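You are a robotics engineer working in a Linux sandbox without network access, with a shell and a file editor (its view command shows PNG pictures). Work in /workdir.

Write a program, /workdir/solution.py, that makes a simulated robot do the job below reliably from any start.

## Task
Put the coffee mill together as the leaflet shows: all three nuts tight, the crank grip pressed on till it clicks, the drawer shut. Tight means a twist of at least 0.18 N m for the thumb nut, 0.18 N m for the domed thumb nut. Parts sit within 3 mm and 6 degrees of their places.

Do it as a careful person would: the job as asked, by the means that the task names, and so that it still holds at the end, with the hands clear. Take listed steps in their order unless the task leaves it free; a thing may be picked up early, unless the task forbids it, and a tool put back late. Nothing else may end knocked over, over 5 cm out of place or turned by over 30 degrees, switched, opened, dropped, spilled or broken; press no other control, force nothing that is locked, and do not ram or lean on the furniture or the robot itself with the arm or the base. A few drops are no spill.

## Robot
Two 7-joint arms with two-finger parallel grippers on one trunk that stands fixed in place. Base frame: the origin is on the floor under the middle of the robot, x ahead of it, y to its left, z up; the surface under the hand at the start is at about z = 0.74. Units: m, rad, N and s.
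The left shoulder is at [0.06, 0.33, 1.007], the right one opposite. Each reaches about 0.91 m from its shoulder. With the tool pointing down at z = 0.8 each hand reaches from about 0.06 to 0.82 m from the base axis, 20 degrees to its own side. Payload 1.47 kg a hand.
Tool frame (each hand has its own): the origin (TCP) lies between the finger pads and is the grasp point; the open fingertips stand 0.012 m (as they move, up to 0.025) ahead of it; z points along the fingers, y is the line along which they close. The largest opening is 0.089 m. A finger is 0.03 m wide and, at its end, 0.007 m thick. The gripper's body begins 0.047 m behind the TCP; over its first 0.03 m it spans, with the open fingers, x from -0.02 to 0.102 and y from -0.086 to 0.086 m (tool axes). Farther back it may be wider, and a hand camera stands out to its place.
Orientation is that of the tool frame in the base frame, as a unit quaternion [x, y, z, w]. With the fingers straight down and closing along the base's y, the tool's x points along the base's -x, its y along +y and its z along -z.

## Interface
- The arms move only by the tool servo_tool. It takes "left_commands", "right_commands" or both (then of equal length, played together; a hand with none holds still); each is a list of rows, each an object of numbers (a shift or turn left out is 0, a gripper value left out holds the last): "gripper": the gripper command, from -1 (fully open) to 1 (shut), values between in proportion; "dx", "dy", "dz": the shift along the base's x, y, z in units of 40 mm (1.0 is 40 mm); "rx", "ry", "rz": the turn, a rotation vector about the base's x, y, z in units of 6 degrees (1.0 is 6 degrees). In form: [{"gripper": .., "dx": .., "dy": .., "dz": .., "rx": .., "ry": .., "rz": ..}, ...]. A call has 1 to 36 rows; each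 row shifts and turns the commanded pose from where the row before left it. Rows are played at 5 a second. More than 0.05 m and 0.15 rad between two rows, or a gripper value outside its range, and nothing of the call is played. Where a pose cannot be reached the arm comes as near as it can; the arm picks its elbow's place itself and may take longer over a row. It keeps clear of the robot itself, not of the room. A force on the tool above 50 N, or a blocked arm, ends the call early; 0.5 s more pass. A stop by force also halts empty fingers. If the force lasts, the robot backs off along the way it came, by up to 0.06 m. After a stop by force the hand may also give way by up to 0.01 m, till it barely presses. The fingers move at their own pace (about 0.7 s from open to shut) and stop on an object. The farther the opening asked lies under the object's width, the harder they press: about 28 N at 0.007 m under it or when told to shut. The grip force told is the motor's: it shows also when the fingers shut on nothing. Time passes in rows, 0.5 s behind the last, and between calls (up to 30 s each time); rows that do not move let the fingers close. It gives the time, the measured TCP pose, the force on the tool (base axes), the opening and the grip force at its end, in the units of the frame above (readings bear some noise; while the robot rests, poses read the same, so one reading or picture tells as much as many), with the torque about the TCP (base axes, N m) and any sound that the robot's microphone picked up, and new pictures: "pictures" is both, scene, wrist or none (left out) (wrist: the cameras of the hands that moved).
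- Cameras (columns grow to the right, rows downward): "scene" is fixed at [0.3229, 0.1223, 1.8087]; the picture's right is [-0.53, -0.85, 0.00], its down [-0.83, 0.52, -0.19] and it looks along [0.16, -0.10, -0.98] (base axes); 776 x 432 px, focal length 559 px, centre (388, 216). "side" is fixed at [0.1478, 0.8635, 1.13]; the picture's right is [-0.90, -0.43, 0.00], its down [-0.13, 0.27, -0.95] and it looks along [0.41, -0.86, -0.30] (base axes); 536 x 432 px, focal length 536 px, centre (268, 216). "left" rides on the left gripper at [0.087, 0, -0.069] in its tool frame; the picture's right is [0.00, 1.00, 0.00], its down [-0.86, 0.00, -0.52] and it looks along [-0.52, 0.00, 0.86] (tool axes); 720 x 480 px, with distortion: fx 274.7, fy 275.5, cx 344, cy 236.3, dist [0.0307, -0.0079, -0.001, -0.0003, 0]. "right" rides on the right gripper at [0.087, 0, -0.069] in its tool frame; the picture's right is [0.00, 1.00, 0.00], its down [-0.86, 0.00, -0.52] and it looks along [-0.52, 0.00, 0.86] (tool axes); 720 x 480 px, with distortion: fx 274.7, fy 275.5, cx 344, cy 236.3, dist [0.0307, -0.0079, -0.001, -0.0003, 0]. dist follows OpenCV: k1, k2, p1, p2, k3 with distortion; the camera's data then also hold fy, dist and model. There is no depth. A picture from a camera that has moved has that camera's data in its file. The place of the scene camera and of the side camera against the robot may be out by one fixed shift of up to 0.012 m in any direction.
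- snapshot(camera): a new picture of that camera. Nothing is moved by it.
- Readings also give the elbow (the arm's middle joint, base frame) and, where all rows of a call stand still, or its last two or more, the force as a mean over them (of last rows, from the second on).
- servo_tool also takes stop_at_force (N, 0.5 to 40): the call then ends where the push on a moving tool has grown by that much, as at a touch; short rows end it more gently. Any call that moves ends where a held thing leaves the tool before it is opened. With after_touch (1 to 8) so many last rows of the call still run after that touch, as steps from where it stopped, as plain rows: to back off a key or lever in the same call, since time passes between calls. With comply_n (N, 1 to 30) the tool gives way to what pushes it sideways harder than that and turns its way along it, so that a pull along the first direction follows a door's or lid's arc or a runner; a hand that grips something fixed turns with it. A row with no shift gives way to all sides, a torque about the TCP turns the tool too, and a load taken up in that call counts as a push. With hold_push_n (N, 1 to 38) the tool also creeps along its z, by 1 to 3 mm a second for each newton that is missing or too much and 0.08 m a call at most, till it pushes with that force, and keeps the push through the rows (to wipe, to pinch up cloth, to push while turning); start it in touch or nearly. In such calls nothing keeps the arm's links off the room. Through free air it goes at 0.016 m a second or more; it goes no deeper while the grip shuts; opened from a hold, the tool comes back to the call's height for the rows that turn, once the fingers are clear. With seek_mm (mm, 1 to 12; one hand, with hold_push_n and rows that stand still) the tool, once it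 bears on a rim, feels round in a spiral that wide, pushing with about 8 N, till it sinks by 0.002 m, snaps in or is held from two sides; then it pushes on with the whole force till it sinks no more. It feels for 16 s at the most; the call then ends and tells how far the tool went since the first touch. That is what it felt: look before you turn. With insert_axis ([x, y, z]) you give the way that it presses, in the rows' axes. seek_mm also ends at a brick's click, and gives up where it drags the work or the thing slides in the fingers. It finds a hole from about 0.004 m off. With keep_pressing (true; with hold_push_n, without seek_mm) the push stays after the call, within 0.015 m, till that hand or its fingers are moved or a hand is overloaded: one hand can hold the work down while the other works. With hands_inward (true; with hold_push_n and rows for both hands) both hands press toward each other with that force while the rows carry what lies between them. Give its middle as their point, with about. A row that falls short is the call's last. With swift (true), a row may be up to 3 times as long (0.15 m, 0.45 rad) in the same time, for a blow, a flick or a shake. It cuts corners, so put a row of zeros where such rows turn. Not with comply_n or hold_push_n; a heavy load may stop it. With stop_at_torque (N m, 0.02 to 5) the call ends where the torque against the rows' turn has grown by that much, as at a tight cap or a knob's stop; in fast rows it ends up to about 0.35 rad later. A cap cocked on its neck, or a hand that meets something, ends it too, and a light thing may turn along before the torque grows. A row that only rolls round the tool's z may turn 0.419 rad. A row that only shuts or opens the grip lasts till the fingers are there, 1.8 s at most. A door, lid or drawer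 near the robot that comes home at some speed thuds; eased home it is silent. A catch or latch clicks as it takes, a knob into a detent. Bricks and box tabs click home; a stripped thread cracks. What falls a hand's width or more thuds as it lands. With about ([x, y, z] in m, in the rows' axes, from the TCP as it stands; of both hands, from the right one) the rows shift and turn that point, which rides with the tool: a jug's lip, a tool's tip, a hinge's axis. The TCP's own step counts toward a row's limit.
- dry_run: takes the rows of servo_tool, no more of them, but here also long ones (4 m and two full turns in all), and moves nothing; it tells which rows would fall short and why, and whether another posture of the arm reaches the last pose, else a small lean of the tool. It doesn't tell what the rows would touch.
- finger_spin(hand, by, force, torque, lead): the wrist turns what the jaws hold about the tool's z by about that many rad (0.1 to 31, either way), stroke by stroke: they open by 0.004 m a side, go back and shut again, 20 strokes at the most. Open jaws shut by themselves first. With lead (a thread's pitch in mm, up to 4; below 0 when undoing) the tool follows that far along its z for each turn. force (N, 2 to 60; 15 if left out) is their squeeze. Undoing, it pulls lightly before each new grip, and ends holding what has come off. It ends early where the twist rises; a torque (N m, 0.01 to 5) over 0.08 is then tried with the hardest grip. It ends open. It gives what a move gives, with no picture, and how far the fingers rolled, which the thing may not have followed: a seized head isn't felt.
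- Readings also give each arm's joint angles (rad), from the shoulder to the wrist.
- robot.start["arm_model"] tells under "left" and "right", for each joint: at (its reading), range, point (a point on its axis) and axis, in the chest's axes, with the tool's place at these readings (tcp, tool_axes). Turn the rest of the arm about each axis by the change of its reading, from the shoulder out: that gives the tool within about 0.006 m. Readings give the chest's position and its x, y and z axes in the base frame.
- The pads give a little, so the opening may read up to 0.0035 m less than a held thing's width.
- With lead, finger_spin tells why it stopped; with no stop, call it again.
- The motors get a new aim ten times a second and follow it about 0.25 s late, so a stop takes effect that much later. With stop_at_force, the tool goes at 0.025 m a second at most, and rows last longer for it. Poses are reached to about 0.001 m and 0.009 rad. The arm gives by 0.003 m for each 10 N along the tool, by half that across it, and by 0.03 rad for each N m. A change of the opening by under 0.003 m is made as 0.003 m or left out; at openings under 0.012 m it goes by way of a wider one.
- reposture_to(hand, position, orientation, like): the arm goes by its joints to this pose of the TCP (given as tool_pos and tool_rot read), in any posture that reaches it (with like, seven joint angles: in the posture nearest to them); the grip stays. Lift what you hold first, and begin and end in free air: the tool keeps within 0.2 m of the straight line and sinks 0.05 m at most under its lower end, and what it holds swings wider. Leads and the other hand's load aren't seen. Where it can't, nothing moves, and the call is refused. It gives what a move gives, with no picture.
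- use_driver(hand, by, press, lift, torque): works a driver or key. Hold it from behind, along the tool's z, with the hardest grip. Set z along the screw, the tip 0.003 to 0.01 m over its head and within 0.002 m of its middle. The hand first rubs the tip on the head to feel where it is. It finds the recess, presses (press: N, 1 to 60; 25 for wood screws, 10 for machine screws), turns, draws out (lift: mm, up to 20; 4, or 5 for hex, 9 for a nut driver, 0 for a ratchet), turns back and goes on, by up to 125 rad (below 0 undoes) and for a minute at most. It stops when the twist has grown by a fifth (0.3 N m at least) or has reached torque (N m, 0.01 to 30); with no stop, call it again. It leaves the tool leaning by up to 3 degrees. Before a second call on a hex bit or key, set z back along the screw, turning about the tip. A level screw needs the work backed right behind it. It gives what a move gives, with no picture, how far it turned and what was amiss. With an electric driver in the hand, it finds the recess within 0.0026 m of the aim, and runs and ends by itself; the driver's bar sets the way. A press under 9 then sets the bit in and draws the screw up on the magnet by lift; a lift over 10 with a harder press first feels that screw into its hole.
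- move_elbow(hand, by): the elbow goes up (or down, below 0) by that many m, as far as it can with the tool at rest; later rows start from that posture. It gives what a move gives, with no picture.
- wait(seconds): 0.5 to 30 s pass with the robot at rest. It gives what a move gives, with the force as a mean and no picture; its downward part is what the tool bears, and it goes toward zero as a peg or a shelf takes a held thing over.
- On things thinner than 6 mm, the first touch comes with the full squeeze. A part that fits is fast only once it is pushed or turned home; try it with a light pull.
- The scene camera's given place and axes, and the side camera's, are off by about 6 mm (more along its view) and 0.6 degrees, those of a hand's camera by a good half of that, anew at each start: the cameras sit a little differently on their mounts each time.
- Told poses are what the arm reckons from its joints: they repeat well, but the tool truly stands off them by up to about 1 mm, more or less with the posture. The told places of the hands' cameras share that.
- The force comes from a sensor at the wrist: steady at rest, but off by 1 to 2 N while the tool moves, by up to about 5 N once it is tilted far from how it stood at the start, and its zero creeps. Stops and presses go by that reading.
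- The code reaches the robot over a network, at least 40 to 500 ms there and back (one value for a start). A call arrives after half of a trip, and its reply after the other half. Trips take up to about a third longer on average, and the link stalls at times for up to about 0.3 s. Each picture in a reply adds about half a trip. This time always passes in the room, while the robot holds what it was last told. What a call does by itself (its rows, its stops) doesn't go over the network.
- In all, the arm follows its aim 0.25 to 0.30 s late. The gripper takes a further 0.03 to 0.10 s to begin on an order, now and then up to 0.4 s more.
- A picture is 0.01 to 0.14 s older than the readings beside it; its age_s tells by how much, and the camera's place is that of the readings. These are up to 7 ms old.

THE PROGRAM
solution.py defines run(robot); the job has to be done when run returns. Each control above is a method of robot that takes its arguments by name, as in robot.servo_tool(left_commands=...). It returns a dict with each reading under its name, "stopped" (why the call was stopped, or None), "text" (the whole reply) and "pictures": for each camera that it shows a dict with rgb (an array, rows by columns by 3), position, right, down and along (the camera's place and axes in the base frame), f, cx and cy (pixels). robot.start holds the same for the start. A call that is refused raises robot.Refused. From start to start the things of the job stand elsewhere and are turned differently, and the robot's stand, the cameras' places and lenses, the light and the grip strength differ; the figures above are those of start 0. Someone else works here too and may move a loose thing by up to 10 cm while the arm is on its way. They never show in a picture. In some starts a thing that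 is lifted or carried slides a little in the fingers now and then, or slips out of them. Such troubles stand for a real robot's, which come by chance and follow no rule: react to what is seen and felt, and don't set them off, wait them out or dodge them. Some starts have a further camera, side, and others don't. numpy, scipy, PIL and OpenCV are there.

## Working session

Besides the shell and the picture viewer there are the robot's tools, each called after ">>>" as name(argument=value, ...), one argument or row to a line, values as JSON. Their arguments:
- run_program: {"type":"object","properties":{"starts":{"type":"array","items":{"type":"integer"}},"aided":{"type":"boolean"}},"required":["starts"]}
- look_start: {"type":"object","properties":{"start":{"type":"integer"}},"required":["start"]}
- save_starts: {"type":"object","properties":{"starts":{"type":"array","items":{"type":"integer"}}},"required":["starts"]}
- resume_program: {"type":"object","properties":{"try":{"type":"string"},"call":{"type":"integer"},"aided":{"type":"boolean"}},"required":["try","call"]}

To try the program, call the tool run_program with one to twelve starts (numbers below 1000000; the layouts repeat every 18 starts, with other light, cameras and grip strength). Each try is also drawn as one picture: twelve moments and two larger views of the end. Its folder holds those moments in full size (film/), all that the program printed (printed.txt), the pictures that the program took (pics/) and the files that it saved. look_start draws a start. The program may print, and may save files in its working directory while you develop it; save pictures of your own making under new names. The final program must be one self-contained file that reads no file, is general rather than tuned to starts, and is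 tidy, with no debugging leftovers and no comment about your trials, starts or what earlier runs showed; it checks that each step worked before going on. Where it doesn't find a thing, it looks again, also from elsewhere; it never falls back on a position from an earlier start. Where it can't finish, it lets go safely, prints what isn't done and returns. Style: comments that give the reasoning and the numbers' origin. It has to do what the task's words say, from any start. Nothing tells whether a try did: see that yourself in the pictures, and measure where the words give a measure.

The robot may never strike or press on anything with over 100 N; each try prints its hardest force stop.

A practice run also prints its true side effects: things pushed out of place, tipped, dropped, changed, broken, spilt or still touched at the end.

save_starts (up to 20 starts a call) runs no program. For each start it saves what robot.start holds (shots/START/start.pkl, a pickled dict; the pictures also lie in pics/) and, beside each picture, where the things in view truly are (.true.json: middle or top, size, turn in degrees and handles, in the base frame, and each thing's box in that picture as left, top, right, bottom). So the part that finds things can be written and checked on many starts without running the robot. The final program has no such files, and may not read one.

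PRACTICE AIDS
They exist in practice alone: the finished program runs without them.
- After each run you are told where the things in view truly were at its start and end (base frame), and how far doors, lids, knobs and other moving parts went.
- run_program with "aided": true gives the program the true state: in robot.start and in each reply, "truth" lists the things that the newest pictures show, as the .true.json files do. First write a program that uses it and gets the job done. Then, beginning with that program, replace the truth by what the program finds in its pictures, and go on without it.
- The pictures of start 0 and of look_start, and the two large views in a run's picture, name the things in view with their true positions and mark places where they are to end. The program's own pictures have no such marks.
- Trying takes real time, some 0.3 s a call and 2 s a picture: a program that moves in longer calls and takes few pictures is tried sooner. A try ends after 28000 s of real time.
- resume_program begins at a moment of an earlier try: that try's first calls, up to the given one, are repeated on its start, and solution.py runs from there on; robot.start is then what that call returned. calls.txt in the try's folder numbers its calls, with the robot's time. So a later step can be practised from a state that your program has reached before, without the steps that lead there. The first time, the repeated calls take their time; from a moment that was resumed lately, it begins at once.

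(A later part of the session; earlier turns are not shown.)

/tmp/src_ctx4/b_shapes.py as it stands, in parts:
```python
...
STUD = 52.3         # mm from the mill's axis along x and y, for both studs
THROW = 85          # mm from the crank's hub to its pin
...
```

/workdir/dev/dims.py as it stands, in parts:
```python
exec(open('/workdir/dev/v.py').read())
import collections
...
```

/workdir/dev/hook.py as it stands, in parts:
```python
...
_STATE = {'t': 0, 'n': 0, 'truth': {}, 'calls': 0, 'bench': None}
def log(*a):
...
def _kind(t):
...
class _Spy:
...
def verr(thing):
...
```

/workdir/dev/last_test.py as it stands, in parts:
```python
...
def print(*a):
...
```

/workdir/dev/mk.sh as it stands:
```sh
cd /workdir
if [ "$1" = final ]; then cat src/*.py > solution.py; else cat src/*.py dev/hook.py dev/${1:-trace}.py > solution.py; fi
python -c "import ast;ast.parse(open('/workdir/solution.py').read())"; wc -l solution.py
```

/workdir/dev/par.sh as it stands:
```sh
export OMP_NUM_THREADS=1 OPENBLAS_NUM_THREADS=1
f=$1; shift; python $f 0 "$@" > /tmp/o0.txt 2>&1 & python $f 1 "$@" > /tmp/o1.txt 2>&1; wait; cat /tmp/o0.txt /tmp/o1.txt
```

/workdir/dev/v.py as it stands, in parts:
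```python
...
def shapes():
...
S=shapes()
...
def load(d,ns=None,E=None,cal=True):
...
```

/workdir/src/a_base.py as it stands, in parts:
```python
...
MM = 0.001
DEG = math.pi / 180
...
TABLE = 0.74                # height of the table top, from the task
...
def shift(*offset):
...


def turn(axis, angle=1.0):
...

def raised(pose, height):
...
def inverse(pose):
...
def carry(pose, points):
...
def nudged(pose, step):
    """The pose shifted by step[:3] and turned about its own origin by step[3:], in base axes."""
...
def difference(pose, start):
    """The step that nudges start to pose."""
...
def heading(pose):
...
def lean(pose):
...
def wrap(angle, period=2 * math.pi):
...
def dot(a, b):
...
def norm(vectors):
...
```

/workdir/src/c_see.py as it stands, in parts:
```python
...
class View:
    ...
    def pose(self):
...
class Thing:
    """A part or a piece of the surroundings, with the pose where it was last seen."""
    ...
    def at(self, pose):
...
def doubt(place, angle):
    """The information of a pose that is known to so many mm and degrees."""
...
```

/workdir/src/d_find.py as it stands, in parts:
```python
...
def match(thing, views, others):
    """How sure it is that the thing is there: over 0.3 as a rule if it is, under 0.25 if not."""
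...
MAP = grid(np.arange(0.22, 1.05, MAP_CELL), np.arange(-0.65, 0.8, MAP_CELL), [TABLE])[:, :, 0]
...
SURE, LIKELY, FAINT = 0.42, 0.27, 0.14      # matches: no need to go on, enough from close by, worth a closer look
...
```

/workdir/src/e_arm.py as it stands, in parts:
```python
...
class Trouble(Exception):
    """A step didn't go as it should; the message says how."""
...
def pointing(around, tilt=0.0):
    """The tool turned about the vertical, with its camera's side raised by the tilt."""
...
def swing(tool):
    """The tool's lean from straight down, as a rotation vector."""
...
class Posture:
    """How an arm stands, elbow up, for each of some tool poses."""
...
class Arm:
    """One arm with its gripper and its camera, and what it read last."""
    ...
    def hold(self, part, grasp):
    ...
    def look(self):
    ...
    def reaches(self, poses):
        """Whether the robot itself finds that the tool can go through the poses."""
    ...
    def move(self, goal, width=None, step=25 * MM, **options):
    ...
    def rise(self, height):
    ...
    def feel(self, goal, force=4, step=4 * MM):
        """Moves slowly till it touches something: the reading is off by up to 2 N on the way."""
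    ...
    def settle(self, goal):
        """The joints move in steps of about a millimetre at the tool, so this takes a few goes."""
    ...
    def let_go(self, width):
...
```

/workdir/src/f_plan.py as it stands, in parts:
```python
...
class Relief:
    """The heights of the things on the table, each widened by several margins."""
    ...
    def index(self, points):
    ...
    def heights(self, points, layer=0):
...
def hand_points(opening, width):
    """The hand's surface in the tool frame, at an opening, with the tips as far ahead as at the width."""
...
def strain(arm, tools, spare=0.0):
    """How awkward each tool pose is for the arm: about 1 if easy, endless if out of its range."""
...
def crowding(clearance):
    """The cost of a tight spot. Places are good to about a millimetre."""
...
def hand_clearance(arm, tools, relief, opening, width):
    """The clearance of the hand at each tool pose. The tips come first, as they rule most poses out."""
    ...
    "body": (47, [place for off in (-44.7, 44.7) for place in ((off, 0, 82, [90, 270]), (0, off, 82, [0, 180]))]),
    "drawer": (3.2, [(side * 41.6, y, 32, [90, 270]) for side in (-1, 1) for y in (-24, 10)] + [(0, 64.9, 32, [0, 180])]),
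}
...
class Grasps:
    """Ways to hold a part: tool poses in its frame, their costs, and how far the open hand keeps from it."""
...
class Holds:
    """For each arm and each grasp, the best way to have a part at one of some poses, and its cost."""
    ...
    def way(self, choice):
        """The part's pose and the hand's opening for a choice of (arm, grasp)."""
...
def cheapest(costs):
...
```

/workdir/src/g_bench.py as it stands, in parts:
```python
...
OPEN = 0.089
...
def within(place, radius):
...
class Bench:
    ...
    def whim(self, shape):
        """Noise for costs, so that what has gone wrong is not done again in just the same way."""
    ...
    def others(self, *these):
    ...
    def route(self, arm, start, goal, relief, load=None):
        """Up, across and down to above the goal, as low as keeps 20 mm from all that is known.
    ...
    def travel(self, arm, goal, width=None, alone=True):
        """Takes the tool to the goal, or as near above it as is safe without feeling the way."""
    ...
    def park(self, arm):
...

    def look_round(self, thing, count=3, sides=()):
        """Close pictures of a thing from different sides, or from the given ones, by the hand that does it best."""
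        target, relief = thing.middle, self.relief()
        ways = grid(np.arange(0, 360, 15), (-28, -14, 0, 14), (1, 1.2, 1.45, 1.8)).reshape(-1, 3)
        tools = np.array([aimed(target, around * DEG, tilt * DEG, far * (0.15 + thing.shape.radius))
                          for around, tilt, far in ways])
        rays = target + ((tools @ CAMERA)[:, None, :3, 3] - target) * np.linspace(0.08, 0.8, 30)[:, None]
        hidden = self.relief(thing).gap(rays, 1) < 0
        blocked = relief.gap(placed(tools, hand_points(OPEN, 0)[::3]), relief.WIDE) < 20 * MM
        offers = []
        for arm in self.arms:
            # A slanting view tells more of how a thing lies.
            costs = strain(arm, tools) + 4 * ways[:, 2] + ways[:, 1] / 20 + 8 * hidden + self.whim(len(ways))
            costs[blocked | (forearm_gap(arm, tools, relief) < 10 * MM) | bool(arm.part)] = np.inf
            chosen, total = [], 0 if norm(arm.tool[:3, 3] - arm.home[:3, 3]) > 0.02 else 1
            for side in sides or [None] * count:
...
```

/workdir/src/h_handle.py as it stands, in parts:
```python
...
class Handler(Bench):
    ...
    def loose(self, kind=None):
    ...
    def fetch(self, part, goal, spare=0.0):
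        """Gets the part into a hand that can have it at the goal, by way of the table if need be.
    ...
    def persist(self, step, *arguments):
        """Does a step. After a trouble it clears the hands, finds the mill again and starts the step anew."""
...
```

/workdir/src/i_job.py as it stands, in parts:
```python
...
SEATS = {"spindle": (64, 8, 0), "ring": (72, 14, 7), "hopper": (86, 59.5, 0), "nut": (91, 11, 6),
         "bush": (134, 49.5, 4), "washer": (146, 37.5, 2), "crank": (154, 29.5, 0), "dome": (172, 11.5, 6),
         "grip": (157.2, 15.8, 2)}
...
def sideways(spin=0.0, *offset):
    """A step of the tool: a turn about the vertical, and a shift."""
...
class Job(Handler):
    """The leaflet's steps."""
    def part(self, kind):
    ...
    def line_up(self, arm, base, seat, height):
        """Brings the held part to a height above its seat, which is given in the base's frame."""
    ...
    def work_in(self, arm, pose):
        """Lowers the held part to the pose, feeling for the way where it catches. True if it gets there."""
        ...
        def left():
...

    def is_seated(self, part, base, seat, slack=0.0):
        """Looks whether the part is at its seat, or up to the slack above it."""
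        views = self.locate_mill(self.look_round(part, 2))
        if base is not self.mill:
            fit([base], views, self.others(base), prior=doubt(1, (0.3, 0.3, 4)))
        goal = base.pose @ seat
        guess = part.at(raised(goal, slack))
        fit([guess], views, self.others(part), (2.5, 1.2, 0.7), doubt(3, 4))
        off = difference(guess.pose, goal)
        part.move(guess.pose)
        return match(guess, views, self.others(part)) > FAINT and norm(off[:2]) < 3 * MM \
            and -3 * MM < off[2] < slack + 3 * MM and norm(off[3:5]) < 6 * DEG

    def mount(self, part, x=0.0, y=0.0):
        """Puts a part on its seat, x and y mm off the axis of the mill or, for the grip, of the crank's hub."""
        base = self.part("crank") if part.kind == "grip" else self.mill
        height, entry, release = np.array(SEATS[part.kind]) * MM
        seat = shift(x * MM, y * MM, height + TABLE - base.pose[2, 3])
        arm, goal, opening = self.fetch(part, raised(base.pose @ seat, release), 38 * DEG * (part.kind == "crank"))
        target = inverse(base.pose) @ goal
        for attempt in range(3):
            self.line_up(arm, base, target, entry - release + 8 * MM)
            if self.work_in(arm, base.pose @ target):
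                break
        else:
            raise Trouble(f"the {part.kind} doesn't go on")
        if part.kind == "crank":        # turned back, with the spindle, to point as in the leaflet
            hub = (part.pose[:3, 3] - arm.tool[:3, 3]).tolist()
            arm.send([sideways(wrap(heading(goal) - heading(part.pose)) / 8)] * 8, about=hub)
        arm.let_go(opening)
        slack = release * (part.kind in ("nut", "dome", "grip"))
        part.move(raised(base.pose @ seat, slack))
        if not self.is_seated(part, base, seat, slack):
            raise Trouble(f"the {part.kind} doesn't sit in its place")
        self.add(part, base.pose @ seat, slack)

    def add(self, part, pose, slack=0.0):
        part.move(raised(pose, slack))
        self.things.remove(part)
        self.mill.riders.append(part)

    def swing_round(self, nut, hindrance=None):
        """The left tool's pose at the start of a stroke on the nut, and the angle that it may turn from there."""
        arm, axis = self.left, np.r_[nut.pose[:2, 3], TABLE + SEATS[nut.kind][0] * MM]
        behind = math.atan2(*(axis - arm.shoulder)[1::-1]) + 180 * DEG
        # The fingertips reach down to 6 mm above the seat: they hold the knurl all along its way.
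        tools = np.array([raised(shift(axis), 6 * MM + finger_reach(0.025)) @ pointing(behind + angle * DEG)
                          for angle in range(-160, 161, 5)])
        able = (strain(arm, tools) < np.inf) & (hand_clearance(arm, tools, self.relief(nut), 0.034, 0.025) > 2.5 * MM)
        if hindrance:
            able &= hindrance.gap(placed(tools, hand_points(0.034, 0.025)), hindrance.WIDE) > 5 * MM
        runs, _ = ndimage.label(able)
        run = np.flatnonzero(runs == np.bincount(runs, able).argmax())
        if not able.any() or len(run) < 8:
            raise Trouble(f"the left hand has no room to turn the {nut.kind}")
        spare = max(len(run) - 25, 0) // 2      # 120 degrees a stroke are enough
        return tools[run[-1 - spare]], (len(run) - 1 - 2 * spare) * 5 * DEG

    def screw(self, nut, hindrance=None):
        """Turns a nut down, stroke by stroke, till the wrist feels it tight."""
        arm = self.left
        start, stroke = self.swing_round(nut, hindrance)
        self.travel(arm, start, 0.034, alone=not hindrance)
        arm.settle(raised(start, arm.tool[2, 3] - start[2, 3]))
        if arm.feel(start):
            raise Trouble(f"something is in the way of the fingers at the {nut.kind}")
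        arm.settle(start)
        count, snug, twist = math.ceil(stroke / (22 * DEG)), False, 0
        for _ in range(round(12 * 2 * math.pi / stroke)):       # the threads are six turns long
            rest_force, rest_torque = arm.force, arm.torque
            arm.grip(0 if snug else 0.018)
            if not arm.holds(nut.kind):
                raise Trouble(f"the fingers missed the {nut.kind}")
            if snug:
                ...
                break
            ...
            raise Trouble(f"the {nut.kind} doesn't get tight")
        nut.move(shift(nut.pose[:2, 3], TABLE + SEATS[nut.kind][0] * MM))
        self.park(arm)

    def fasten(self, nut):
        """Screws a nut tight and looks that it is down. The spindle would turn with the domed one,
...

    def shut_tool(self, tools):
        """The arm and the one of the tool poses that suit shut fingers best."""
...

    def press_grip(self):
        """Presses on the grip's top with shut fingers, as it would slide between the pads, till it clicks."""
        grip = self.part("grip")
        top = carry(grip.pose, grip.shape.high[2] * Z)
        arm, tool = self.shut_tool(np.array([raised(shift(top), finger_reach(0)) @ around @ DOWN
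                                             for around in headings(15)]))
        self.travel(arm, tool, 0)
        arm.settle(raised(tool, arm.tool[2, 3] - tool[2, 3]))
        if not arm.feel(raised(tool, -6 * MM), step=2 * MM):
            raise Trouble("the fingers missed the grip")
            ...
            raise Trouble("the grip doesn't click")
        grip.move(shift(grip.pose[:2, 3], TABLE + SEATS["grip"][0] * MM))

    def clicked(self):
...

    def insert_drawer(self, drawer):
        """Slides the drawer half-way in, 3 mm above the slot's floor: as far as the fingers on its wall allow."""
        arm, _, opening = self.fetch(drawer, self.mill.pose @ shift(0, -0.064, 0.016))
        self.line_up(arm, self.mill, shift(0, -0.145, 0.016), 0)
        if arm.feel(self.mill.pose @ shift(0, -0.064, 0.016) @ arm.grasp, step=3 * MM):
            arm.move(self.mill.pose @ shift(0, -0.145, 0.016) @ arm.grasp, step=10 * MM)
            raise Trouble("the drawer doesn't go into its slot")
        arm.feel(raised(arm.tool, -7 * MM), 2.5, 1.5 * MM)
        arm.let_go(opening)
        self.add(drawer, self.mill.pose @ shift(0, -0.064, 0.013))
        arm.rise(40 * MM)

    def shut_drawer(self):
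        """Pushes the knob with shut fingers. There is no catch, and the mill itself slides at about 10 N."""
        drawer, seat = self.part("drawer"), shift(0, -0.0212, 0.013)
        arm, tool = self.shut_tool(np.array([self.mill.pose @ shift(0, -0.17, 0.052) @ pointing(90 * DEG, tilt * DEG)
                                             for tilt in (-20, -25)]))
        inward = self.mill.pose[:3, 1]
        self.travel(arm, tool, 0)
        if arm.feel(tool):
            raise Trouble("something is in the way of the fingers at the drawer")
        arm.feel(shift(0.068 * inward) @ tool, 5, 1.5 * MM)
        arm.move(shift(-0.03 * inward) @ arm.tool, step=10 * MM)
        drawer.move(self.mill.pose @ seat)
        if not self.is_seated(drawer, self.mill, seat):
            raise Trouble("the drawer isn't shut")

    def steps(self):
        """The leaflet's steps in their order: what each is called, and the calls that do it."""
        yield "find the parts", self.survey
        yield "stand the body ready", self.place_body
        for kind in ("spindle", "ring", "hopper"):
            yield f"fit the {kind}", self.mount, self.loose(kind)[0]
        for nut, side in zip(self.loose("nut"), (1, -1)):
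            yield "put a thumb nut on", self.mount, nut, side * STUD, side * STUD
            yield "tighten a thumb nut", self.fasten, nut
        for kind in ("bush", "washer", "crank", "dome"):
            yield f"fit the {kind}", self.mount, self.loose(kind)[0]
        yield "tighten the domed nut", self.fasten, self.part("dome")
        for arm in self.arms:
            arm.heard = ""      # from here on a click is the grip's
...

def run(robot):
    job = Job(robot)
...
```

```bash
cd /workdir; python - <<'E'
def sub(f,a,b):
    s=open(f).read(); assert s.count(a)==1,(f,a,s.count(a)); open(f,'w').write(s.replace(a,b))
f='src/i_job.py'
s=open(f).read()
a=s.index('    def is_seated('); b=s.index('    def swing_round(')
s=s[:a]+'''    def is_seated(self, part, base, seat, slack=0.0):
        """Looks whether the part is at its seat, or up to the slack above it, and notes it if so."""
        views = self.locate_mill(self.look_round(part.at(base.pose @ seat), 2, without=part))
        if base is not self.mill:
            fit([base], views, self.others(base), prior=doubt(1, (0.3, 0.3, 4)))
        goal = base.pose @ seat
        guess = part.at(raised(goal, slack))
        fit([guess], views, self.others(part), (2.5, 1.2, 0.7), doubt(3, 4))
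        off = difference(guess.pose, goal)
        seated = match(guess, views, self.others(part)) > FAINT and norm(off[:2]) < 3 * MM \\
            and -3 * MM < off[2] < slack + 3 * MM and norm(off[3:5]) < 6 * DEG
        self.note(part, seated)
        if seated:      # only the crank is free to stand otherwise than its seat
            part.move(raised(goal, slack) @ turn(Z, off[5] * (part.kind == "crank")))
        return seated

    def note(self, part, mounted):
        for group in (self.things, self.mill.riders):
            if part in group:
                group.remove(part)
        (self.mill.riders if mounted else self.things).append(part)

    def mount(self, part, base, seat):
        """Brings a part from the table to its seat."""
        _, entry, release = np.array(SEATS[part.kind]) * MM
        arm, goal, opening = self.fetch(part, raised(base.pose @ seat, release), 38 * DEG * (part.kind == "crank"))
        target = inverse(base.pose) @ goal
        for _ in range(3):
            self.line_up(arm, base, target, entry - release + 8 * MM)
            if self.work_in(arm, base.pose @ target):
                break
        else:
            raise Trouble(f"the {part.kind} doesn't go on")
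        if part.kind == "crank":        # turned back, with the spindle, to point as in the leaflet
            hub = (part.pose[:3, 3] - arm.tool[:3, 3]).tolist()
            arm.send([sideways(wrap(heading(base.pose @ seat) - heading(part.pose)) / 8)] * 8, about=hub)
        arm.let_go(opening)

    def install(self, part, x=0.0, y=0.0):
        """Fits a part x and y mm off the axis of the mill or, for the grip, of the crank's hub, and makes it fast."""
        base = self.part("crank") if part.kind == "grip" else self.mill
        height, _, release = np.array(SEATS[part.kind]) * MM
        seat = shift(x * MM, y * MM, TABLE + height - base.pose[2, 3])
        finish = {"nut": self.fasten, "dome": self.fasten, "grip": self.press_grip}.get(part.kind)
        slack = release if finish else 0
        if not (self.setbacks and self.is_seated(part, base, seat, slack)):
            self.mount(part, base, seat)
            if not self.is_seated(part, base, seat, slack):
                raise Trouble(f"the {part.kind} doesn't sit in its place")
        if finish:
            finish(part)
            if not self.is_seated(part, base, seat):
                raise Trouble(f"the {part.kind} isn't down on its seat")

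'''+s[b:]
open(f,'w').write(s)
sub(f,'''        nut.move(shift(nut.pose[:2, 3], TABLE + SEATS[nut.kind][0] * MM))
        self.park(arm)
''','''        nut.move(shift(nut.pose[:2, 3], TABLE + SEATS[nut.kind][0] * MM))
''')
s=open(f).read()
a=s.index('    def fasten('); b=s.index('    def shut_tool(')
s=s[:a]+'''    def fork_crank(self):
        """Puts the right hand's fingers to both sides of the crank's pin, nearly level to leave the left hand room."""
        arm, crank, relief = self.right, self.part("crank"), self.relief()
        pin = carry(crank.pose, np.array([THROW, 0, 17]) * MM)
        tools = np.array([shift(pin) @ pointing(heading(crank.pose) + skew * DEG, tilt * DEG) @ shift(0, 0, -0.012)
                          for skew in range(-45, 46, 15) for tilt in (55, 65, 75)])
        costs = strain(arm, tools) + crowding(hand_clearance(arm, tools, relief, 0.03, 0.013)) \\
            + 6 * (1 + dot(tools[:, :3, 2], crank.pose[:3, 0])) + self.whim(len(tools))
        self.park(self.left)
        for fork in tools[np.argsort(costs)[:np.isfinite(costs).sum()]]:
            if arm.reaches(sum(self.route(arm, arm.tool, fork, relief), []) + [fork]):
                self.descend(arm, fork, 0.03)
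                return arm.grip(0.0125)
        raise Trouble("the right hand can't hold the crank")

    def fasten(self, nut):
        """Screws a nut tight. The spindle would turn along with the domed one, so the crank is held meanwhile."""
        if nut.kind == "nut":
            return self.screw(nut)
        self.fork_crank()
        self.screw(nut, Relief([carry(self.right.tool, hand_points(0.013, 0.013))]))
        self.park(self.left)
        self.right.grip(0.03)

'''+s[b:]
open(f,'w').write(s)
sub(f,'''        self.travel(arm, start, 0.034, alone=not hindrance)
        arm.settle(raised(start, arm.tool[2, 3] - start[2, 3]))
        if arm.feel(start):
            raise Trouble(f"something is in the way of the fingers at the {nut.kind}")
        arm.settle(start)
''','''        self.descend(arm, start, 0.034, alone=not hindrance)
''')
sub(f,'''    def swing_round(''','''    def descend(self, arm, goal, width, alone=True):
        """Takes an empty hand down to a tight spot."""
        self.travel(arm, goal, width, alone)
        arm.settle(raised(goal, arm.tool[2, 3] - goal[2, 3]))
        if arm.feel(goal):
            raise Trouble(f"something is in the way of the {arm.name} hand")
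        arm.settle(goal)

    def swing_round(''')
sub(f,'''    def press_grip(self):
        """Presses on the grip's top with shut fingers, as it would slide between the pads, till it clicks."""
        grip = self.part("grip")
''','''    def press_grip(self, grip):
        """Presses on the grip's top with shut fingers, as it would slide between the pads, till it clicks."""
''')
sub(f,'''        self.travel(arm, tool, 0)
        arm.settle(raised(tool, arm.tool[2, 3] - tool[2, 3]))
''','''        self.descend(arm, raised(tool, 6 * MM), 0)
''')
sub(f,'''        grip.move(shift(grip.pose[:2, 3], TABLE + SEATS["grip"][0] * MM))
''','')
s=open(f).read()
a=s.index('    def insert_drawer('); b=s.index('def run(')
s=s[:a]+'''    def insert_drawer(self, drawer):
        """Slides the drawer half-way in, 3 mm above the slot's floor: as far as the fingers on its wall allow."""
        outside, halfway = shift(0, -0.145, 0.016), shift(0, -0.064, 0.016)
        arm, _, opening = self.fetch(drawer, self.mill.pose @ halfway)
        self.line_up(arm, self.mill, outside, 0)
        if arm.feel(self.mill.pose @ halfway @ arm.grasp, step=3 * MM):
            arm.move(self.mill.pose @ outside @ arm.grasp, step=10 * MM)
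            raise Trouble("the drawer doesn't go into its slot")
        arm.feel(raised(arm.tool, -7 * MM), 2.5, 1.5 * MM)
        arm.let_go(opening)
        self.note(drawer, True)
        arm.rise(40 * MM)

    def install_drawer(self, drawer):
        """Puts the drawer in and pushes its knob. There is no catch, and the mill itself slides at about 10 N."""
        if drawer not in self.mill.riders:
            self.insert_drawer(drawer)
        arm, tool = self.shut_tool(np.array([self.mill.pose @ shift(0, -0.175, 0.052) @ pointing(90 * DEG, tilt * DEG)
                                             for tilt in (-20, -25)]))
        inward, seat = self.mill.pose[:3, 1], shift(0, -0.0212, 0.013)
        self.descend(arm, tool, 0)
        # With the drawer shut the TCP stands 110 mm from the mill's axis.
        arm.feel(shift(0.072 * inward) @ tool, 5, 1.5 * MM)
        arm.move(shift(-0.03 * inward) @ arm.tool, step=10 * MM)
        drawer.move(self.mill.pose @ seat)
        if not self.is_seated(drawer, self.mill, seat):
            self.note(drawer, True)     # it is in the slot all the same, and needs another push
            raise Trouble("the drawer isn't shut")

    def steps(self):
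        """The leaflet's steps in their order: what each is called, and the call that does it."""
        yield "find the parts", self.survey
        yield "stand the body ready", self.place_body
        for kind in ("spindle", "ring", "hopper"):
            yield f"fit the {kind}", self.install, self.loose(kind)[0]
        for nut, side in zip(self.loose("nut"), (1, -1)):
            yield "screw a thumb nut on", self.install, nut, side * STUD, side * STUD
        for kind in ("bush", "washer", "crank", "dome"):
            yield f"fit the {kind}", self.install, self.loose(kind)[0]
        for arm in self.arms:
            arm.heard = ""      # from here on a click is the grip's
        yield "press the grip on", self.install, self.loose("grip")[0], THROW
        yield "put the drawer in", self.install_drawer, self.loose("drawer")[0]


'''+s[b:]
open(f,'w').write(s)
sub('src/g_bench.py','def look_round(self, thing, count=3, sides=()):','def look_round(self, thing, count=3, sides=(), without=None):')
sub('src/g_bench.py','hidden = self.relief(thing).gap','hidden = self.relief(thing, without).gap')
E
cat > dev/mock.py <<'E'
exec(open('/workdir/dev/v.py').read())
np.set_printoptions(precision=3,suppress=True,linewidth=200)
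P=pickle.load(open('/workdir/dev/poses.pkl','rb'))
make_shapes=lambda: S
class R:
    Refused=Exception; start={}
def read(s,reply): s.tool=s.home; s.force=s.torque=np.zeros(3); s.joints=np.zeros(7); s.width=OPEN
Arm.read=read
def send(s,steps,width=None,**o):
    for st in steps: s.tool=nudged(s.tool,st)
    if s.part: s.hold(s.part,s.grasp)
    return False
Arm.send=send; Arm.reaches=lambda s,p:True; Arm.holds=lambda s,k:True; Arm.look=lambda s:None
fit=lambda *a,**k:1; match=lambda *a:1; fit_held=lambda p,g,v:(1,g)
OUT=[]
def desc(arm,t): return f"{arm.name[0]} t{np.degrees(norm(swing(t))):.0f} s{Posture(arm.shoulder,t).spin/DEG:.0f}"
class J(Job):
    def survey(s): pass
    def locate(s,t): pass
    def locate_mill(s,v): return v
    def orient_mill(s): pass
    def choose(s,part,g,here,there):
        c=super().choose(part,g,here,there); arm=s.arms[c[0]]
        OUT.append(f"{part.kind}[{desc(arm,here.way(c)[0]@g.frames[c[1]])}>{desc(arm,there.way(c)[0]@g.frames[c[1]])[2:]} {here.costs[c]:.0f}+{there.costs[c]:.0f}+{g.costs[c[1]]:.0f}]"); return c
    def put(s,arm,pose,o): OUT.append(f"put{pose[:2,3].round(2)}"); super().put(arm,pose,o)
    def screw(s,nut,h=None):
        st,k=s.swing_round(nut,h); OUT.append(f"stroke{k/DEG:.0f}"+(' fork '+desc(s.right,s.right.tool) if h else ''))
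    def press_grip(s,g): pass
for st in [k for k in sorted(P) if len(sys.argv)<3 or str(k) in sys.argv[2:]][int(sys.argv[1])::2]:
    j=J(R); j.things=[Thing(k,S[k],p) for k,p in P[st]]; j.mill=[t for t in j.things if t.kind=='body'][0]
    j.top=(MAP[...,0]>0.31)&(np.abs(MAP[...,1])<0.62); j.bare=j.top&(j.relief().heights(MAP,3)<TABLE+MM)&~within(np.array([0.63,-0.46]),0.09)
    OUT.clear(); t0=time.time()
    for name,f,*a in j.steps():
        try: f(*a)
        except Trouble as e: OUT.append(f'!!! {name}: {e}'); break
    print(st,round(time.time()-t0),'s',' '.join(OUT),flush=True)
E
python -c "
import pickle;P=pickle.load(open('dev/poses.pkl','rb'));print(type(P),list(P));print([(x[0]) for x in P[3]], P[3][0])"; timeout 300 python dev/mock.py 0 3
```

```text
<class 'dict'> [0, 1, 2, 3, 4, 5, 6, 7, 8, 9, 10, 11, 12, 13, 16, 17]
['body', 'spindle', 'ring', 'hopper', 'bush', 'washer', 'crank', 'drawer', 'nut', 'nut', 'dome', 'grip', 'big board', 'small board', 'leaflet'] ('body', array([[-9.75451118e-01, -2.20215182e-01, -6.24324389e-04,
         6.02875951e-01],
       [ 2.20215689e-01, -9.75450776e-01, -9.12812695e-04,
         9.82504415e-02],
       [-4.07982496e-04, -1.02789019e-03,  9.99999388e-01,
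         7.40466098e-01],
       [ 0.00000000e+00,  0.00000000e+00,  0.00000000e+00,
         1.00000000e+00]]))
3 29 s body[l t0 s-79>t0 s-58 0+0+1] put[0.5  0.12] spindle[l t0 s-50>t0 s-1 0+0+0] ring[r t30 s2>t30 s-12 1+3+2] hopper[r t1 s80>t0 s-42 0+1+0] nut[l t7 s3>t0 s-82 1+1+1] stroke75 nut[l t7 s1>t0 s51 1+1+1] stroke75 bush[l t7 s34>t0 s-1 2+1+1] washer[r t5 s-52>t0 s3 3+1+3] crank[r t2 s71>t0 s-42 1+1+0] dome[l t5 s-1>t0 s-1 1+1+1] stroke105 fork r t55 s-49 grip[r t1 s56>t0 s-3 0+1+0] !!! put the drawer in: there is no place to set the drawer down
```

```bash
cd /workdir; cat > /tmp/d1.py <<'E'
sys_argv=__import__('sys').argv; sys_argv[1:]=['0','3']
exec(open('/workdir/dev/mock.py').read())
d=j.loose('drawer')[0]; g=Grasps(d); rel=j.relief(d)
print('own ok',(g.own.max(0)>2*MM).sum(),len(g.frames), g.openings)
h=Holds(j.arms,g,[d.pose],rel); print(h.costs.min(1))
for y in (-64,-67,-70,-75,-80):
    t=Holds(j.arms,g,[j.mill.pose@shift(0,y*MM,0.016)],rel); tot=t.costs+h.costs+g.costs; c=cheapest(tot); print(y,t.costs.min(1),tot.min(),desc(j.arms[c[0]],g.frames[c[1]]),g.frames[c[1]][:3,3])
E
python /tmp/d1.py | tail -8
```

```text
3 30 s body[l t0 s-79>t0 s-58 0+0+1] put[0.5  0.12] spindle[l t0 s-50>t0 s-1 0+0+0] ring[r t30 s2>t30 s-12 1+3+2] hopper[r t1 s80>t0 s-42 0+1+0] nut[l t7 s3>t0 s-82 1+1+1] stroke75 nut[l t7 s1>t0 s51 1+1+1] stroke75 bush[l t7 s34>t0 s-1 2+1+1] washer[r t5 s-52>t0 s3 3+1+3] crank[r t2 s71>t0 s-42 1+1+0] dome[l t5 s-1>t0 s-1 1+1+1] stroke105 fork r t55 s-49 grip[r t1 s56>t0 s-3 0+1+0] !!! put the drawer in: there is no place to set the drawer down
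own ok 682 950 [0.013 0.017]
[0.219   inf]
-64 [inf inf] inf l t45 s16 [-0.042 -0.034  0.053]
-67 [2.466 2.603] inf l t45 s16 [-0.042 -0.034  0.053]
-70 [1.687 1.834] 11.179415290919701 l t30 s-177 [ 0.042 -0.027  0.053]
-75 [1.128 1.324] 7.097900304602016 l t30 s-164 [-0.042 -0.026  0.051]
-80 [1.002 1.386] 6.3946778319332696 l t15 s-177 [ 0.042 -0.021  0.053]
```

```bash
cd /workdir; grep -n "grounds drawer" runs/022_start3/log.txt | cut -c1-150 | head -14; echo; grep -v "^\[" runs/023_start3/log.txt | cut -c1-130 | head -18;  grep "^\[" runs/023_start3/log.txt | cut -c1-140 | head -14
```

```text
11:truth grounds drawer [0.625, 0.41, 0.772] -70.0 0 [0.748, 0.796]
18:[('grounds drawer', [0.627, 0.409, 0.873], -70.0, 0)]
21:[('grounds drawer', [0.534, 0.265, 0.78], 179.0, 1)]
23:[('coffee mill body', [0.532, 0.12, 0.791], 179.0, 0), ('grounds drawer', [0.532, 0.182, 0.779], 179.0, 1)]
26:[('grounds drawer', [0.532, 0.182, 0.777], 179.0, 0)]
29:[('grounds drawer', [0.532, 0.182, 0.777], 179.0, 0)]
33:[('coffee mill body', [0.532, 0.12, 0.791], 179.0, 0), ('grounds drawer', [0.532, 0.156, 0.777], 179.0, 0)]
35:[('coffee mill body', [0.532, 0.12, 0.791], 179.0, 0), ('grounds drawer', [0.532, 0.156, 0.777], 179.0, 0)]
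37:[('coffee mill body', [0.532, 0.12, 0.791], 179.0, 0), ('grounds drawer', [0.532, 0.153, 0.777], 179.0, 0)]
39:[('coffee mill body', [0.532, 0.12, 0.791], 179.0, 0), ('grounds drawer', [0.532, 0.151, 0.777], 179.0, 0)]
41:[('coffee mill body', [0.532, 0.12, 0.791], 179.0, 0), ('grounds drawer', [0.532, 0.15, 0.777], 179.0, 0)]
43:[('coffee mill body', [0.532, 0.12, 0.791], 179.0, 0), ('grounds drawer', [0.532, 0.147, 0.777], 179.0, 0)]
45:[('coffee mill body', [0.532, 0.12, 0.791], 179.0, 0), ('grounds drawer', [0.532, 0.146, 0.777], 179.0, 0)]
47:[('coffee mill body', [0.532, 0.12, 0.791], 179.0, 0), ('grounds drawer', [0.532, 0.143, 0.777], 179.0, 0)]

truth coffee mill body [0.532, 0.115, 0.791] 179.0 0 [0.74, 0.842]
left to [0.5344 0.255  0.88  ] err [0.9 0.7 0.6] [0.1 0.4 0. ] F [0.0, 0.3, -0.5] []
left to [0.5344 0.255  0.792 ] err [-0.3 -0.2  0.4] [-0.1 -0.1 -0.1] F [-0.1, 0.1, 0.2] []
left to [0.534 0.23  0.792] err [-0.2 -0.4  0.1] [ 0.1 -0.1  0.1] F [0.1, 0.2, -0.1] []
   > 628.9 None [0.5343, 0.2284, 0.7921] F [0.3, 0.4, -0.4] T [-0.09, 0.04, -0.01] w 0.0 22.7 {"left joints allow a turn about the
   > 629.8 None [0.5336, 0.2275, 0.792] F [0.4, 0.2, -0.4] T [-0.05, 0.05, -0.02] w 0.0 22.4 {"left joints allow a turn about the 
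   > 630.6 None [0.5341, 0.2261, 0.7921] F [0.1, 0.2, -0.1] T [-0.05, 0.0, 0.0] w 0.0 23.2 {"left joints allow a turn about the to
   > 631.5 None [0.5345, 0.2254, 0.7921] F [0.8, 1.7, -0.2] T [0.0, -0.01, 0.02] w 0.0 22.2 {"left joints allow a turn about the t
   > 632.4 None [0.5344, 0.2252, 0.7921] F [0.3, 4.4, -0.2] T [-0.01, -0.02, 0.01] w 0.0 22.6 {"left joints allow a turn about the
   > 633.2 None [0.5344, 0.2252, 0.7921] F [-1.4, 6.5, 2.3] T [0.0, 0.05, -0.05] w 0.0 22.8 {"left joints allow a turn about the t
   > 634.1 None [0.5344, 0.2251, 0.7921] F [0.3, 7.3, -0.1] T [0.06, 0.03, -0.01] w 0.0 22.1 {"left joints allow a turn about the 
   > 635.0 None [0.5344, 0.225, 0.7921] F [-1.5, 9.3, 2.4] T [0.07, 0.04, -0.05] w 0.0 22.5 {"left joints allow a turn about the t
left to [0.5346 0.265  0.795 ] err [-0.3 -6.2 -0.5] [-0.4 -0.1 -0.2] F [0.0, -0.3, 0.0] []
left to [0.5343 0.2588 0.9945] err [-0.3  0.2  0.1] [ 0.2  0.1 -0.1] F [0.2, 0.0, -0.7] T [-0.04, 0.01, -0.01] w 0.0 t 637.7
left to [0.6544 0.255  0.86  ] err [-46.8   1.1  48.8] [69.4  2.2 65.2] F [0.2, 0.2, -0.3] [('left hand out of reach, approached a
[('coffee mill body', [0.532, 0.115, 0.791], 179.0, 0), ('grounds drawer', [0.532, 0.136, 0.777], 179.0, 0)]
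[('coffee mill body', [0.532, 0.115, 0.791], 179.0, 0), ('grounds drawer', [0.532, 0.136, 0.777], 179.0, 0)]
[('coffee mill body', [0.532, 0.115, 0.791], 179.0, 0), ('grounds drawer', [0.532, 0.136, 0.777], 179.0, 0)]
[('coffee mill body', [0.532, 0.115, 0.791], 179.0, 0), ('grounds drawer', [0.532, 0.136, 0.777], 179.0, 0)]
[('coffee mill body', [0.532, 0.115, 0.791], 179.0, 0), ('grounds drawer', [0.532, 0.136, 0.777], 179.0, 0)]
[('coffee mill body', [0.532, 0.115, 0.791], 179.0, 0), ('grounds drawer', [0.532, 0.136, 0.777], 179.0, 0)]
[('coffee mill body', [0.532, 0.115, 0.791], 179.0, 0), ('grounds drawer', [0.532, 0.136, 0.777], 179.0, 0)]
[('coffee mill body', [0.532, 0.115, 0.791], 179.0, 0), ('grounds drawer', [0.532, 0.136, 0.777], 179.0, 0)]
[('coffee mill body', [0.532, 0.115, 0.791], 179.0, 0), ('grounds drawer', [0.532, 0.136, 0.777], 179.0, 0)]
```

```bash
cd /workdir; sed -i 's/shift(0, -0.064, 0.016)/shift(0, -0.068, 0.016)/' src/i_job.py; sed -i 's/for y in (-24, 10)\]/for y in (-25, 10)]/' src/f_plan.py
cat > dev/trace.py <<'E'
RESUME = None
def _wrap(cls, name, after=None, before=None):
    f = getattr(cls, name)
    def g(*a, **k):
        if before: before(*a, **k)
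        try: r = f(*a, **k)
        except Trouble as e:
            if not hasattr(e, 'seen'): e.seen = 1; log('TROUBLE in', name, e)
            raise
        if after: after(r, *a, **k)
        return r
    setattr(cls, name, g)
def _label(name):
    def f(s, *a, **k): _STATE['label'] = (name, next((x.kind for x in a if isinstance(x, Thing)), None))
    return f
def _mm(v): return np.round(np.array(v) * 1000, 1)
def _desc(arm, t): return f"{arm.name[0]} t{np.degrees(norm(swing(t))):.0f} s{Posture(arm.shoulder,t).spin/DEG:.0f}"
_search = search
def search(thing, place, views, known, tries=4, hunches=()):
    r = _search(thing, place, views, known, tries, hunches)
    if tries > 4: log('  close', thing.kind, f'{r[0]:.2f}', verr(r[1]))
    return r
_fit_held = fit_held
def fit_held(part, grasp, views):
    r = _fit_held(part, grasp, views); d = difference(inverse(r[1]), inverse(grasp)); _STATE['held'] = f'held {r[0]:.2f} {_mm(d[:3])} {np.round(d[3:]/DEG,1)}'
    return r
def _rel(a, b):
    T = [[t for t in _STATE['truth'] if _kind(t) == x.kind] for x in (a, b)]
    if not all(T): return ''
    ta, tb = (min(t, key=lambda t: norm(x.middle - t['centre'])) for t, x in zip(T, (a, b)))
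    return f"rel {_mm((a.middle - ta['centre']) - (b.middle - tb['centre']))}"
_wrap(Job, 'survey', lambda r, s: log('survey', ' | '.join(f'{t.kind} {_mm(t.middle).round()}' for t in s.things), 'cpu', round(time.process_time() - _T0)), _label('survey'))
_wrap(Job, 'locate', None, _label('locate'))
_wrap(Job, 'orient_mill', lambda r, s: log('  mill', _mm(s.mill.pose[:2, 3]), verr(s.mill)), _label('orient'))
_wrap(Job, 'choose', lambda c, s, part, g, here, there: log('  plan', part.kind, _desc(s.arms[c[0]], here.way(c)[0] @ g.frames[c[1]]), '>', _desc(s.arms[c[0]], there.way(c)[0] @ g.frames[c[1]]), f'{here.costs[c]:.0f}+{there.costs[c]:.0f}+{g.costs[c[1]]:.0f}'))
_wrap(Job, 'pick', lambda arm, s, *a: log('  picked w', _mm(arm.width), 'F', arm.force), _label('pick'))
_wrap(Job, 'put', lambda r, s, arm, pose, o: log('  put', _mm(pose[:3, 3]), f'lean {lean(pose)/DEG:.0f}', _STATE.get('held')), _label('put'))
_wrap(Job, 'sight', lambda r, s, arm, base: log('  sight', _STATE['held'], verr(arm.part), '| base', verr(base), _rel(arm.part, base)), _label('sight'))
_wrap(Job, 'work_in', lambda r, s, arm, pose: log('  work_in', r, _mm(arm.part.pose[:3, 3] - pose[:3, 3]), 'F', arm.force))
_wrap(Job, 'is_seated', lambda r, s, part, *a: log('  seated', r, part.kind, verr(part), '| mill', verr(s.mill)), _label('seated'))
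_wrap(Job, 'screw', lambda r, s, *a: log('  screwed'))
_wrap(Job, 'swing_round', lambda r, s, *a: log('  stroke', round(r[1] / DEG)))
_wrap(Job, 'fork_crank', lambda r, s: log('  fork', _desc(s.right, s.right.tool), s.right.joints.round(2)))
for _n in ('line_up', 'mount', 'install', 'fetch', 'locate_mill', 'look_round', 'descend', 'press_grip', 'install_drawer', 'place_body', 'put_aside', 'back_off'): _wrap(Job, _n)
_send = Arm.send
def _send2(arm, steps, width=None, **o):
    before = arm.tool; r = _send(arm, steps, width, **o)
    if 'seek_mm' in o or 'hold_push_n' in o or r or (len(steps) == 1 and steps[0][5] == -2 * DEG):
        log('    .', ','.join(o), r, _mm(arm.tool[:3, 3] - before[:3, 3]), f'z {arm.tool[2,3]*1000:.1f}', 'F', arm.force, 'Tz', arm.torque[2], f'w {arm.width*1000:.1f}')
    return r
Arm.send = _send2
_reaches = Arm.reaches
Arm.reaches = lambda arm, poses: _reaches(arm, poses)
def _save(job, k):
    th = lambda t: (t.kind, t.pose)
    pickle.dump(dict(k=k, things=[th(t) for t in job.things], riders=[th(t) for t in job.mill.riders], eyes=[a.eye.__dict__ for a in job.arms], bare=job.bare, top=job.top), open(f'state{k:02d}.pkl', 'wb'))
def run(robot):
    job = Job(_Spy(robot)); first = 0; steps = job.steps()
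    if RESUME:
        D = pickle.load(open(RESUME, 'rb')); first = D['k']; mk = lambda l: [Thing(k, job.shapes[k], p) for k, p in l]
        riders = mk(D['riders']); job.things = riders + mk(D['things']); job.mill = [t for t in job.things if t.kind == 'body'][0]; job.bare, job.top = D['bare'], D['top']
        for a, e in zip(job.arms, D['eyes']): a.eye.__dict__.update(e)
        job.views = [job.left.look()]
    for k, (name, *call) in enumerate(steps):
        if k < first:
            for x in call:
                if any(x is r for r in riders): job.note(x, True)
            continue
        if k: _save(job, k)
        log('STEP', k, name, 'cpu', round(time.process_time() - _T0))
        if k > globals().get('LAST', 99): break
        try: job.persist(*call)
        except Trouble as e: log('GAVE UP', e); print('gave up', name); break
        except Exception: log(traceback.format_exc()); raise
    else: print('done')
    job.persist(job.back_off); log('END cpu', round(time.process_time() - _T0))
E
sh dev/mk.sh; (timeout 560 sh dev/par.sh dev/mock.py) | cut -c1-900
```

```text
1974 solution.py
0 24 s body[l t0 s-73>t0 s33 0+0+1] put[0.48 0.11] spindle[l t0 s4>t0 s-1 0+0+0] ring[l t13 s40>t30 s-1 1+3+2] hopper[r t1 s84>t0 s-45 0+1+0] nut[l t4 s34>t0 s-82 1+1+1] stroke75 nut[l t3 s23>t0 s51 1+1+1] stroke75 bush[l t1 s-90>t0 s-1 1+1+1] washer[l t3 s57>t0 s-1 4+1+3] crank[r t9 s-96>t0 s-45 1+1+0] dome[l t3 s-27>t0 s-1 1+1+0] stroke110 fork r t55 s-52 grip[r t1 s76>t0 s-6 0+1+0] drawer[l t1 s60>t0 s107 1+2+0]
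2 33 s body[l t0 s-50>t0 s43 0+0+1] put[ 0.41 -0.01] spindle[r t0 s-5>t0 s-3 0+0+0] ring[l t31 s4>t30 s-81 1+3+2] hopper[r t1 s85>t0 s-48 0+1+0] nut[l t3 s55>t0 s-72 1+1+0] stroke75 nut[l t3 s7>t0 s61 1+1+1] stroke75 bush[l t5 s-5>t0 s-6 2+1+1] washer[r t1 s33>t0 s-3 3+1+3] crank[r t19 s-41>t15 s12 2+1+3] dome[r t68 s90>t15 s-98 6+1+7] put[0.43 0.18] dome[l t60 s-24>t30 s52 4+1+2] stroke90 fork r t55 s-73 grip[r t1 s-6>t0 s4 0+1+0] drawer[l t1 s11>t0 s117 1+3+0]
4 27 s body[l t0 s75>t0 s35 1+1+1] put[0.41 0.01] spindle[l t0 s6>t0 s-6 0+0+0] ring[l t32 s-0>t30 s-6 1+3+2] hopper[r t0 s77>t0 s-48 1+1+0] nut[l t3 s-2>t0 s-72 1+1+1] stroke75 nut[l t1 s-6>t0 s60 1+1+1] stroke75 bush[l t4 s-49>t0 s-6 1+1+1] washer[r t29 s-22>t45 s-3 5+2+2] crank[r t4 s-39>t0 s-48 1+1+0] dome[r t1 s39>t0 s-3 1+1+1] stroke90 fork r t55 s-72 grip[r t1 s-6>t0 s4 1+1+0] drawer[l t1 s95>t0 s122 1+2+0]
6 30 s body[l t0 s118>t0 s-44 1+1+1] put[ 0.41 -0.15] spindle[l t41 s96>t60 s4 2+3+3] ring[l t20 s6>t30 s4 1+3+2] hopper[r t0 s76>t0 s-33 0+1+0] nut[l t2 s15>t0 s-64 1+1+1] stroke75 nut[l t1 s-58>t0 s72 1+1+0] stroke75 bush[l t48 s-20>t45 s-114 7+6+4] washer[r t2 s-69>t0 s-3 1+1+3] crank[r t10 s-59>t15 s-3 1+1+2] dome[r t6 s5>t0 s-3 1+1+1] stroke100 fork r t55 s-42 grip[r t17 s-3>t15 s4 1+1+0] drawer[l t1 s122>t0 s136 2+3+0]
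8 28 s body[l t0 s-119>t0 s52 1+0+1] put[0.52 0.1 ] spindle[l t57 s7>t45 s62 3+2+2] ring[r t13 s-11>t30 s-21 1+3+2] hopper[r t1 s83>t0 s-21 0+1+0] nut[l t1 s-30>t0 s-63 1+1+0] stroke75 nut[l t1 s81>t0 s71 1+1+0] stroke75 bush[l t6 s87>t0 s4 1+1+3] washer[l t3 s5>t0 s4 2+1+3] crank[r t1 s74>t0 s-21 1+1+0] dome[l t2 s-56>t0 s4 1+1+0] stroke85 fork r t55 s-9 grip[r t1 s4>t0 s6 1+1+0] drawer[l t1 s83>t0 s128 1+2+0]
10 31 s body[l t0 s20>t0 s-47 0+0+1] put[0.44 0.03] spindle[r t0 s-1>t0 s2 0+0+0] ring[l t21 s15>t30 s-21 1+3+2] hopper[r t1 s89>t0 s-43 0+1+0] nut[l t15 s110>t75 s-70 2+5+6] stroke75 nut[l t2 s-70>t0 s60 1+1+0] stroke75 bush[l t5 s-49>t0 s-6 1+1+3] washer[r t1 s-3>t0 s2 9+1+3] crank[r t13 s103>t0 s-43 2+1+1] dome[r t7 s78>t0 s2 1+1+1] stroke110 fork r t55 s-52 grip[r t0 s9>t0 s-6 0+1+0] drawer[l t2 s-4>t0 s117 1+2+0]
12 21 s body[l t0 s-56>t0 s52 0+0+1] put[0.56 0.12] spindle[l t58 s-42>t45 s-69 5+2+2] ring[l t30 s4>t30 s4 1+3+2] hopper[r t14 s86>t15 s-16 1+1+0] nut[l t47 s7>t45 s-76 2+3+2] stroke75 nut[l t1 s-20>t0 s71 2+1+1] stroke75 bush[l t6 s41>t0 s4 2+1+1] washer[l t10 s75>t15 s49 6+1+3] crank[r t15 s123>t15 s-45 1+1+2] dome[l t4 s40>t0 s4 1+1+1] stroke85 fork r t55 s-3 grip[l t1 s40>t0 s-3 0+1+0] drawer[l t2 s-118>t0 s129 1+3+0]
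16 28 s body[l t0 s-44>t0 s43 1+0+1] put[ 0.41 -0.01] spindle[r t0 s-3>t0 s-3 0+0+0] ring[r t16 s-20>t30 s-93 1+3+2] hopper[r t1 s90>t0 s-48 0+1+0] nut[l t60 s115>t30 s-70 4+1+2] stroke75 nut[l t3 s25>t0 s61 1+1+0] stroke75 bush[l t3 s-8>t0 s-6 2+1+1] washer[r t4 s62>t0 s-3 3+1+3] crank[r t2 s-114>t0 s-48 1+1+0] dome[r t1 s-44>t0 s-3 1+1+0] stroke90 fork r t55 s-73 grip[r t58 s-12>t30 s32 3+1+1] drawer[l t2 s-66>t0 s117 1+3+0]
1 22 s body[l t0 s19>t0 s-58 0+0+1] put[0.51 0.2 ] spindle[l t0 s-3>t0 s-1 0+0+0] ring[l t29 s87>t30 s14 1+3+2] hopper[r t14 s75>t15 s-37 1+1+0] nut[l t2 s-12>t0 s-82 1+1+0] stroke75 nut[l t3 s23>t0 s51 1+1+1] stroke75 bush[l t15 s-24>t30 s14 4+1+4] washer[l t14 s35>t15 s-1 1+1+3] crank[l t17 s-72>t15 s-1 2+1+2] dome[l t15 s32>t15 s-1 1+1+2] stroke95 fork r t55 s-27 grip[r t3 s15>t0 s3 1+1+0] drawer[l t1 s-155>t0 s107 3+2+0]
3 28 s body[l t0 s-79>t0 s-58 0+0+1] put[0.5  0.12] spindle[l t0 s-50>t0 s-1 0+0+0] ring[r t30 s2>t30 s-12 1+3+2] hopper[r t1 s80>t0 s-42 0+1+0] nut[l t7 s3>t0 s-82 1+1+1] stroke75 nut[l t7 s1>t0 s51 1+1+1] stroke75 bush[l t7 s34>t0 s-1 2+1+1] washer[r t5 s-52>t0 s3 3+1+3] crank[r t2 s71>t0 s-42 1+1+0] dome[l t5 s-1>t0 s-1 1+1+1] stroke105 fork r t55 s-49 grip[r t1 s56>t0 s-3 0+1+0] drawer[l t29 s16>t30 s-70 2+7+4]
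5 28 s body[l t0 s-125>t0 s52 1+0+1] put[0.54 0.2 ] spindle[l t0 s38>t0 s4 0+0+0] ring[l t21 s-5>t30 s4 1+3+2] hopper[r t14 s78>t15 s-14 1+1+0] nut[l t1 s43>t0 s-63 1+1+0] stroke75 nut[l t16 s-10>t75 s-111 9+6+4] stroke75 bush[l t18 s-4>t15 s4 2+1+3] washer[l t1 s30>t0 s4 1+1+3] crank[l t1 s140>t0 s49 1+1+0] dome[l t9 s33>t0 s4 3+1+1] stroke85 fork r t55 s-1 grip[l t1 s-55>t0 s-3 0+1+0] drawer[l t1 s135>t0 s128 2+2+0]
7 31 s body[l t0 s-83>t0 s-47 0+0+1] put[0.47 0.08] spindle[r t0 s-7>t0 s-7 0+0+0] ring[r t19 s-15>t30 s-22 1+3+2] hopper[r t1 s84>t0 s-37 0+1+0] nut[l t1 s6>t0 s-72 1+1+0] stroke75 nut[l t5 s31>t0 s60 1+1+1] stroke70 bush[l t5 s-76>t0 s-6 1+1+1] crank[r t12 s-13>t0 s13 1+1+0] put[ 0.39 -0.12] washer[r t1 s87>t0 s-7 1+1+3] crank[l t0 s-81>t0 s39 1+1+0] dome[r t9 s81>t0 s-7 2+1+1] stroke95 fork r t55 s-28 grip[r t0 s55>t0 s2 0+1+0] drawer[l t2 s-49>t0 s117 1+2+0]
9 35 s body[l t0 s21>t0 s-58 0+0+1] put[0.51 0.19] spindle[l t0 s-1>t0 s-1 0+0+0] ring[l t17 s14>t30 s-1 1+3+2] hopper[l t15 s-43>t15 s29 1+1+0] nut[l t22 s-5>t30 s84 2+2+1] stroke75 nut[l t5 s-33>t0 s51 1+1+1] stroke70 bush[l t46 s-102>t45 s28 4+5+4] washer[l t2 s57>t0 s-1 4+1+3] crank[l t0 s-46>t0 s29 1+1+0] dome[r t71 s114>t15 s-76 8+1+7] put[ 0.51 -0.06] dome[l t60 s-4>t30 s43 3+1+2] stroke120 fork r t65 s-28 grip[r t1 s21>t0 s2 0+1+0] drawer[l t1 s96>t0 s107 1+2+0]
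11 28 s body[l t0 s20>t0 s122 0+1+1] put[0.5  0.16] spindle[l t0 s2>t0 s-1 0+0+0] ring[l t31 s-8>t30 s-1 1+3+2] hopper[r t1 s78>t0 s-40 0+1+0] nut[l t3 s-27>t0 s-82 1+1+1] stroke75 nut[l t5 s-36>t0 s51 1+1+1] stroke80 bush[l t2 s31>t0 s-1 2+1+1] washer[l t1 s-65>t0 s-1 1+1+3] crank[r t0 s-24>t0 s-40 1+2+0] dome[l t8 s-39>t0 s-1 1+1+0] stroke95 fork r t55 s-61 grip[l t1 s-28>t0 s5 0+1+0] drawer[l t5 s128>t0 s107 2+3+0]
13 21 s body[l t0 s-48>t0 s122 0+1+1] put[0.51 0.17] spindle[l t0 s3>t0 s-1 0+0+0] ring[l t30 s-15>t30 s14 1+3+2] hopper[r t14 s75>t15 s-39 1+1+0] nut[l t18 s-12>t15 s-51 1+1+2] stroke75 nut[l t2 s-0>t0 s51 1+1+0] stroke80 bush[l t2 s18>t0 s-1 2+1+1] washer[l t1 s-77>t0 s-1 1+1+3] crank[l t11 s-95>t0 s29 1+1+1] dome[l t1 s24>t0 s-1 1+1+0] !!! fit the dome: the left hand has no room to turn the dome
17 29 s body[l t0 s121>t0 s-47 1+0+1] put[0.5  0.19] spindle[l t0 s1>t0 s-6 0+0+0] ring[l t30 s-54>t30 s9 1+3+2] hopper[r t15 s73>t15 s-29 1+1+0] nut[l t3 s4>t0 s-72 1+1+1] stroke75 nut[l t4 s1>t0 s-90 1+1+4] put[0.4  0.01] nut[l t60 s91>t30 s58 5+1+2] stroke75 bush[l t6 s-7>t30 s25 2+2+3] washer[l t3 s16>t0 s-6 2+1+3] crank[l t2 s50>t0 s-51 2+1+3] dome[l t1 s-41>t0 s-6 1+1+0] stroke120 fork r t65 s-18 grip[l t1 s2>t0 s2 0+1+0] drawer[l t8 s150>t0 s116 2+2+0]
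```

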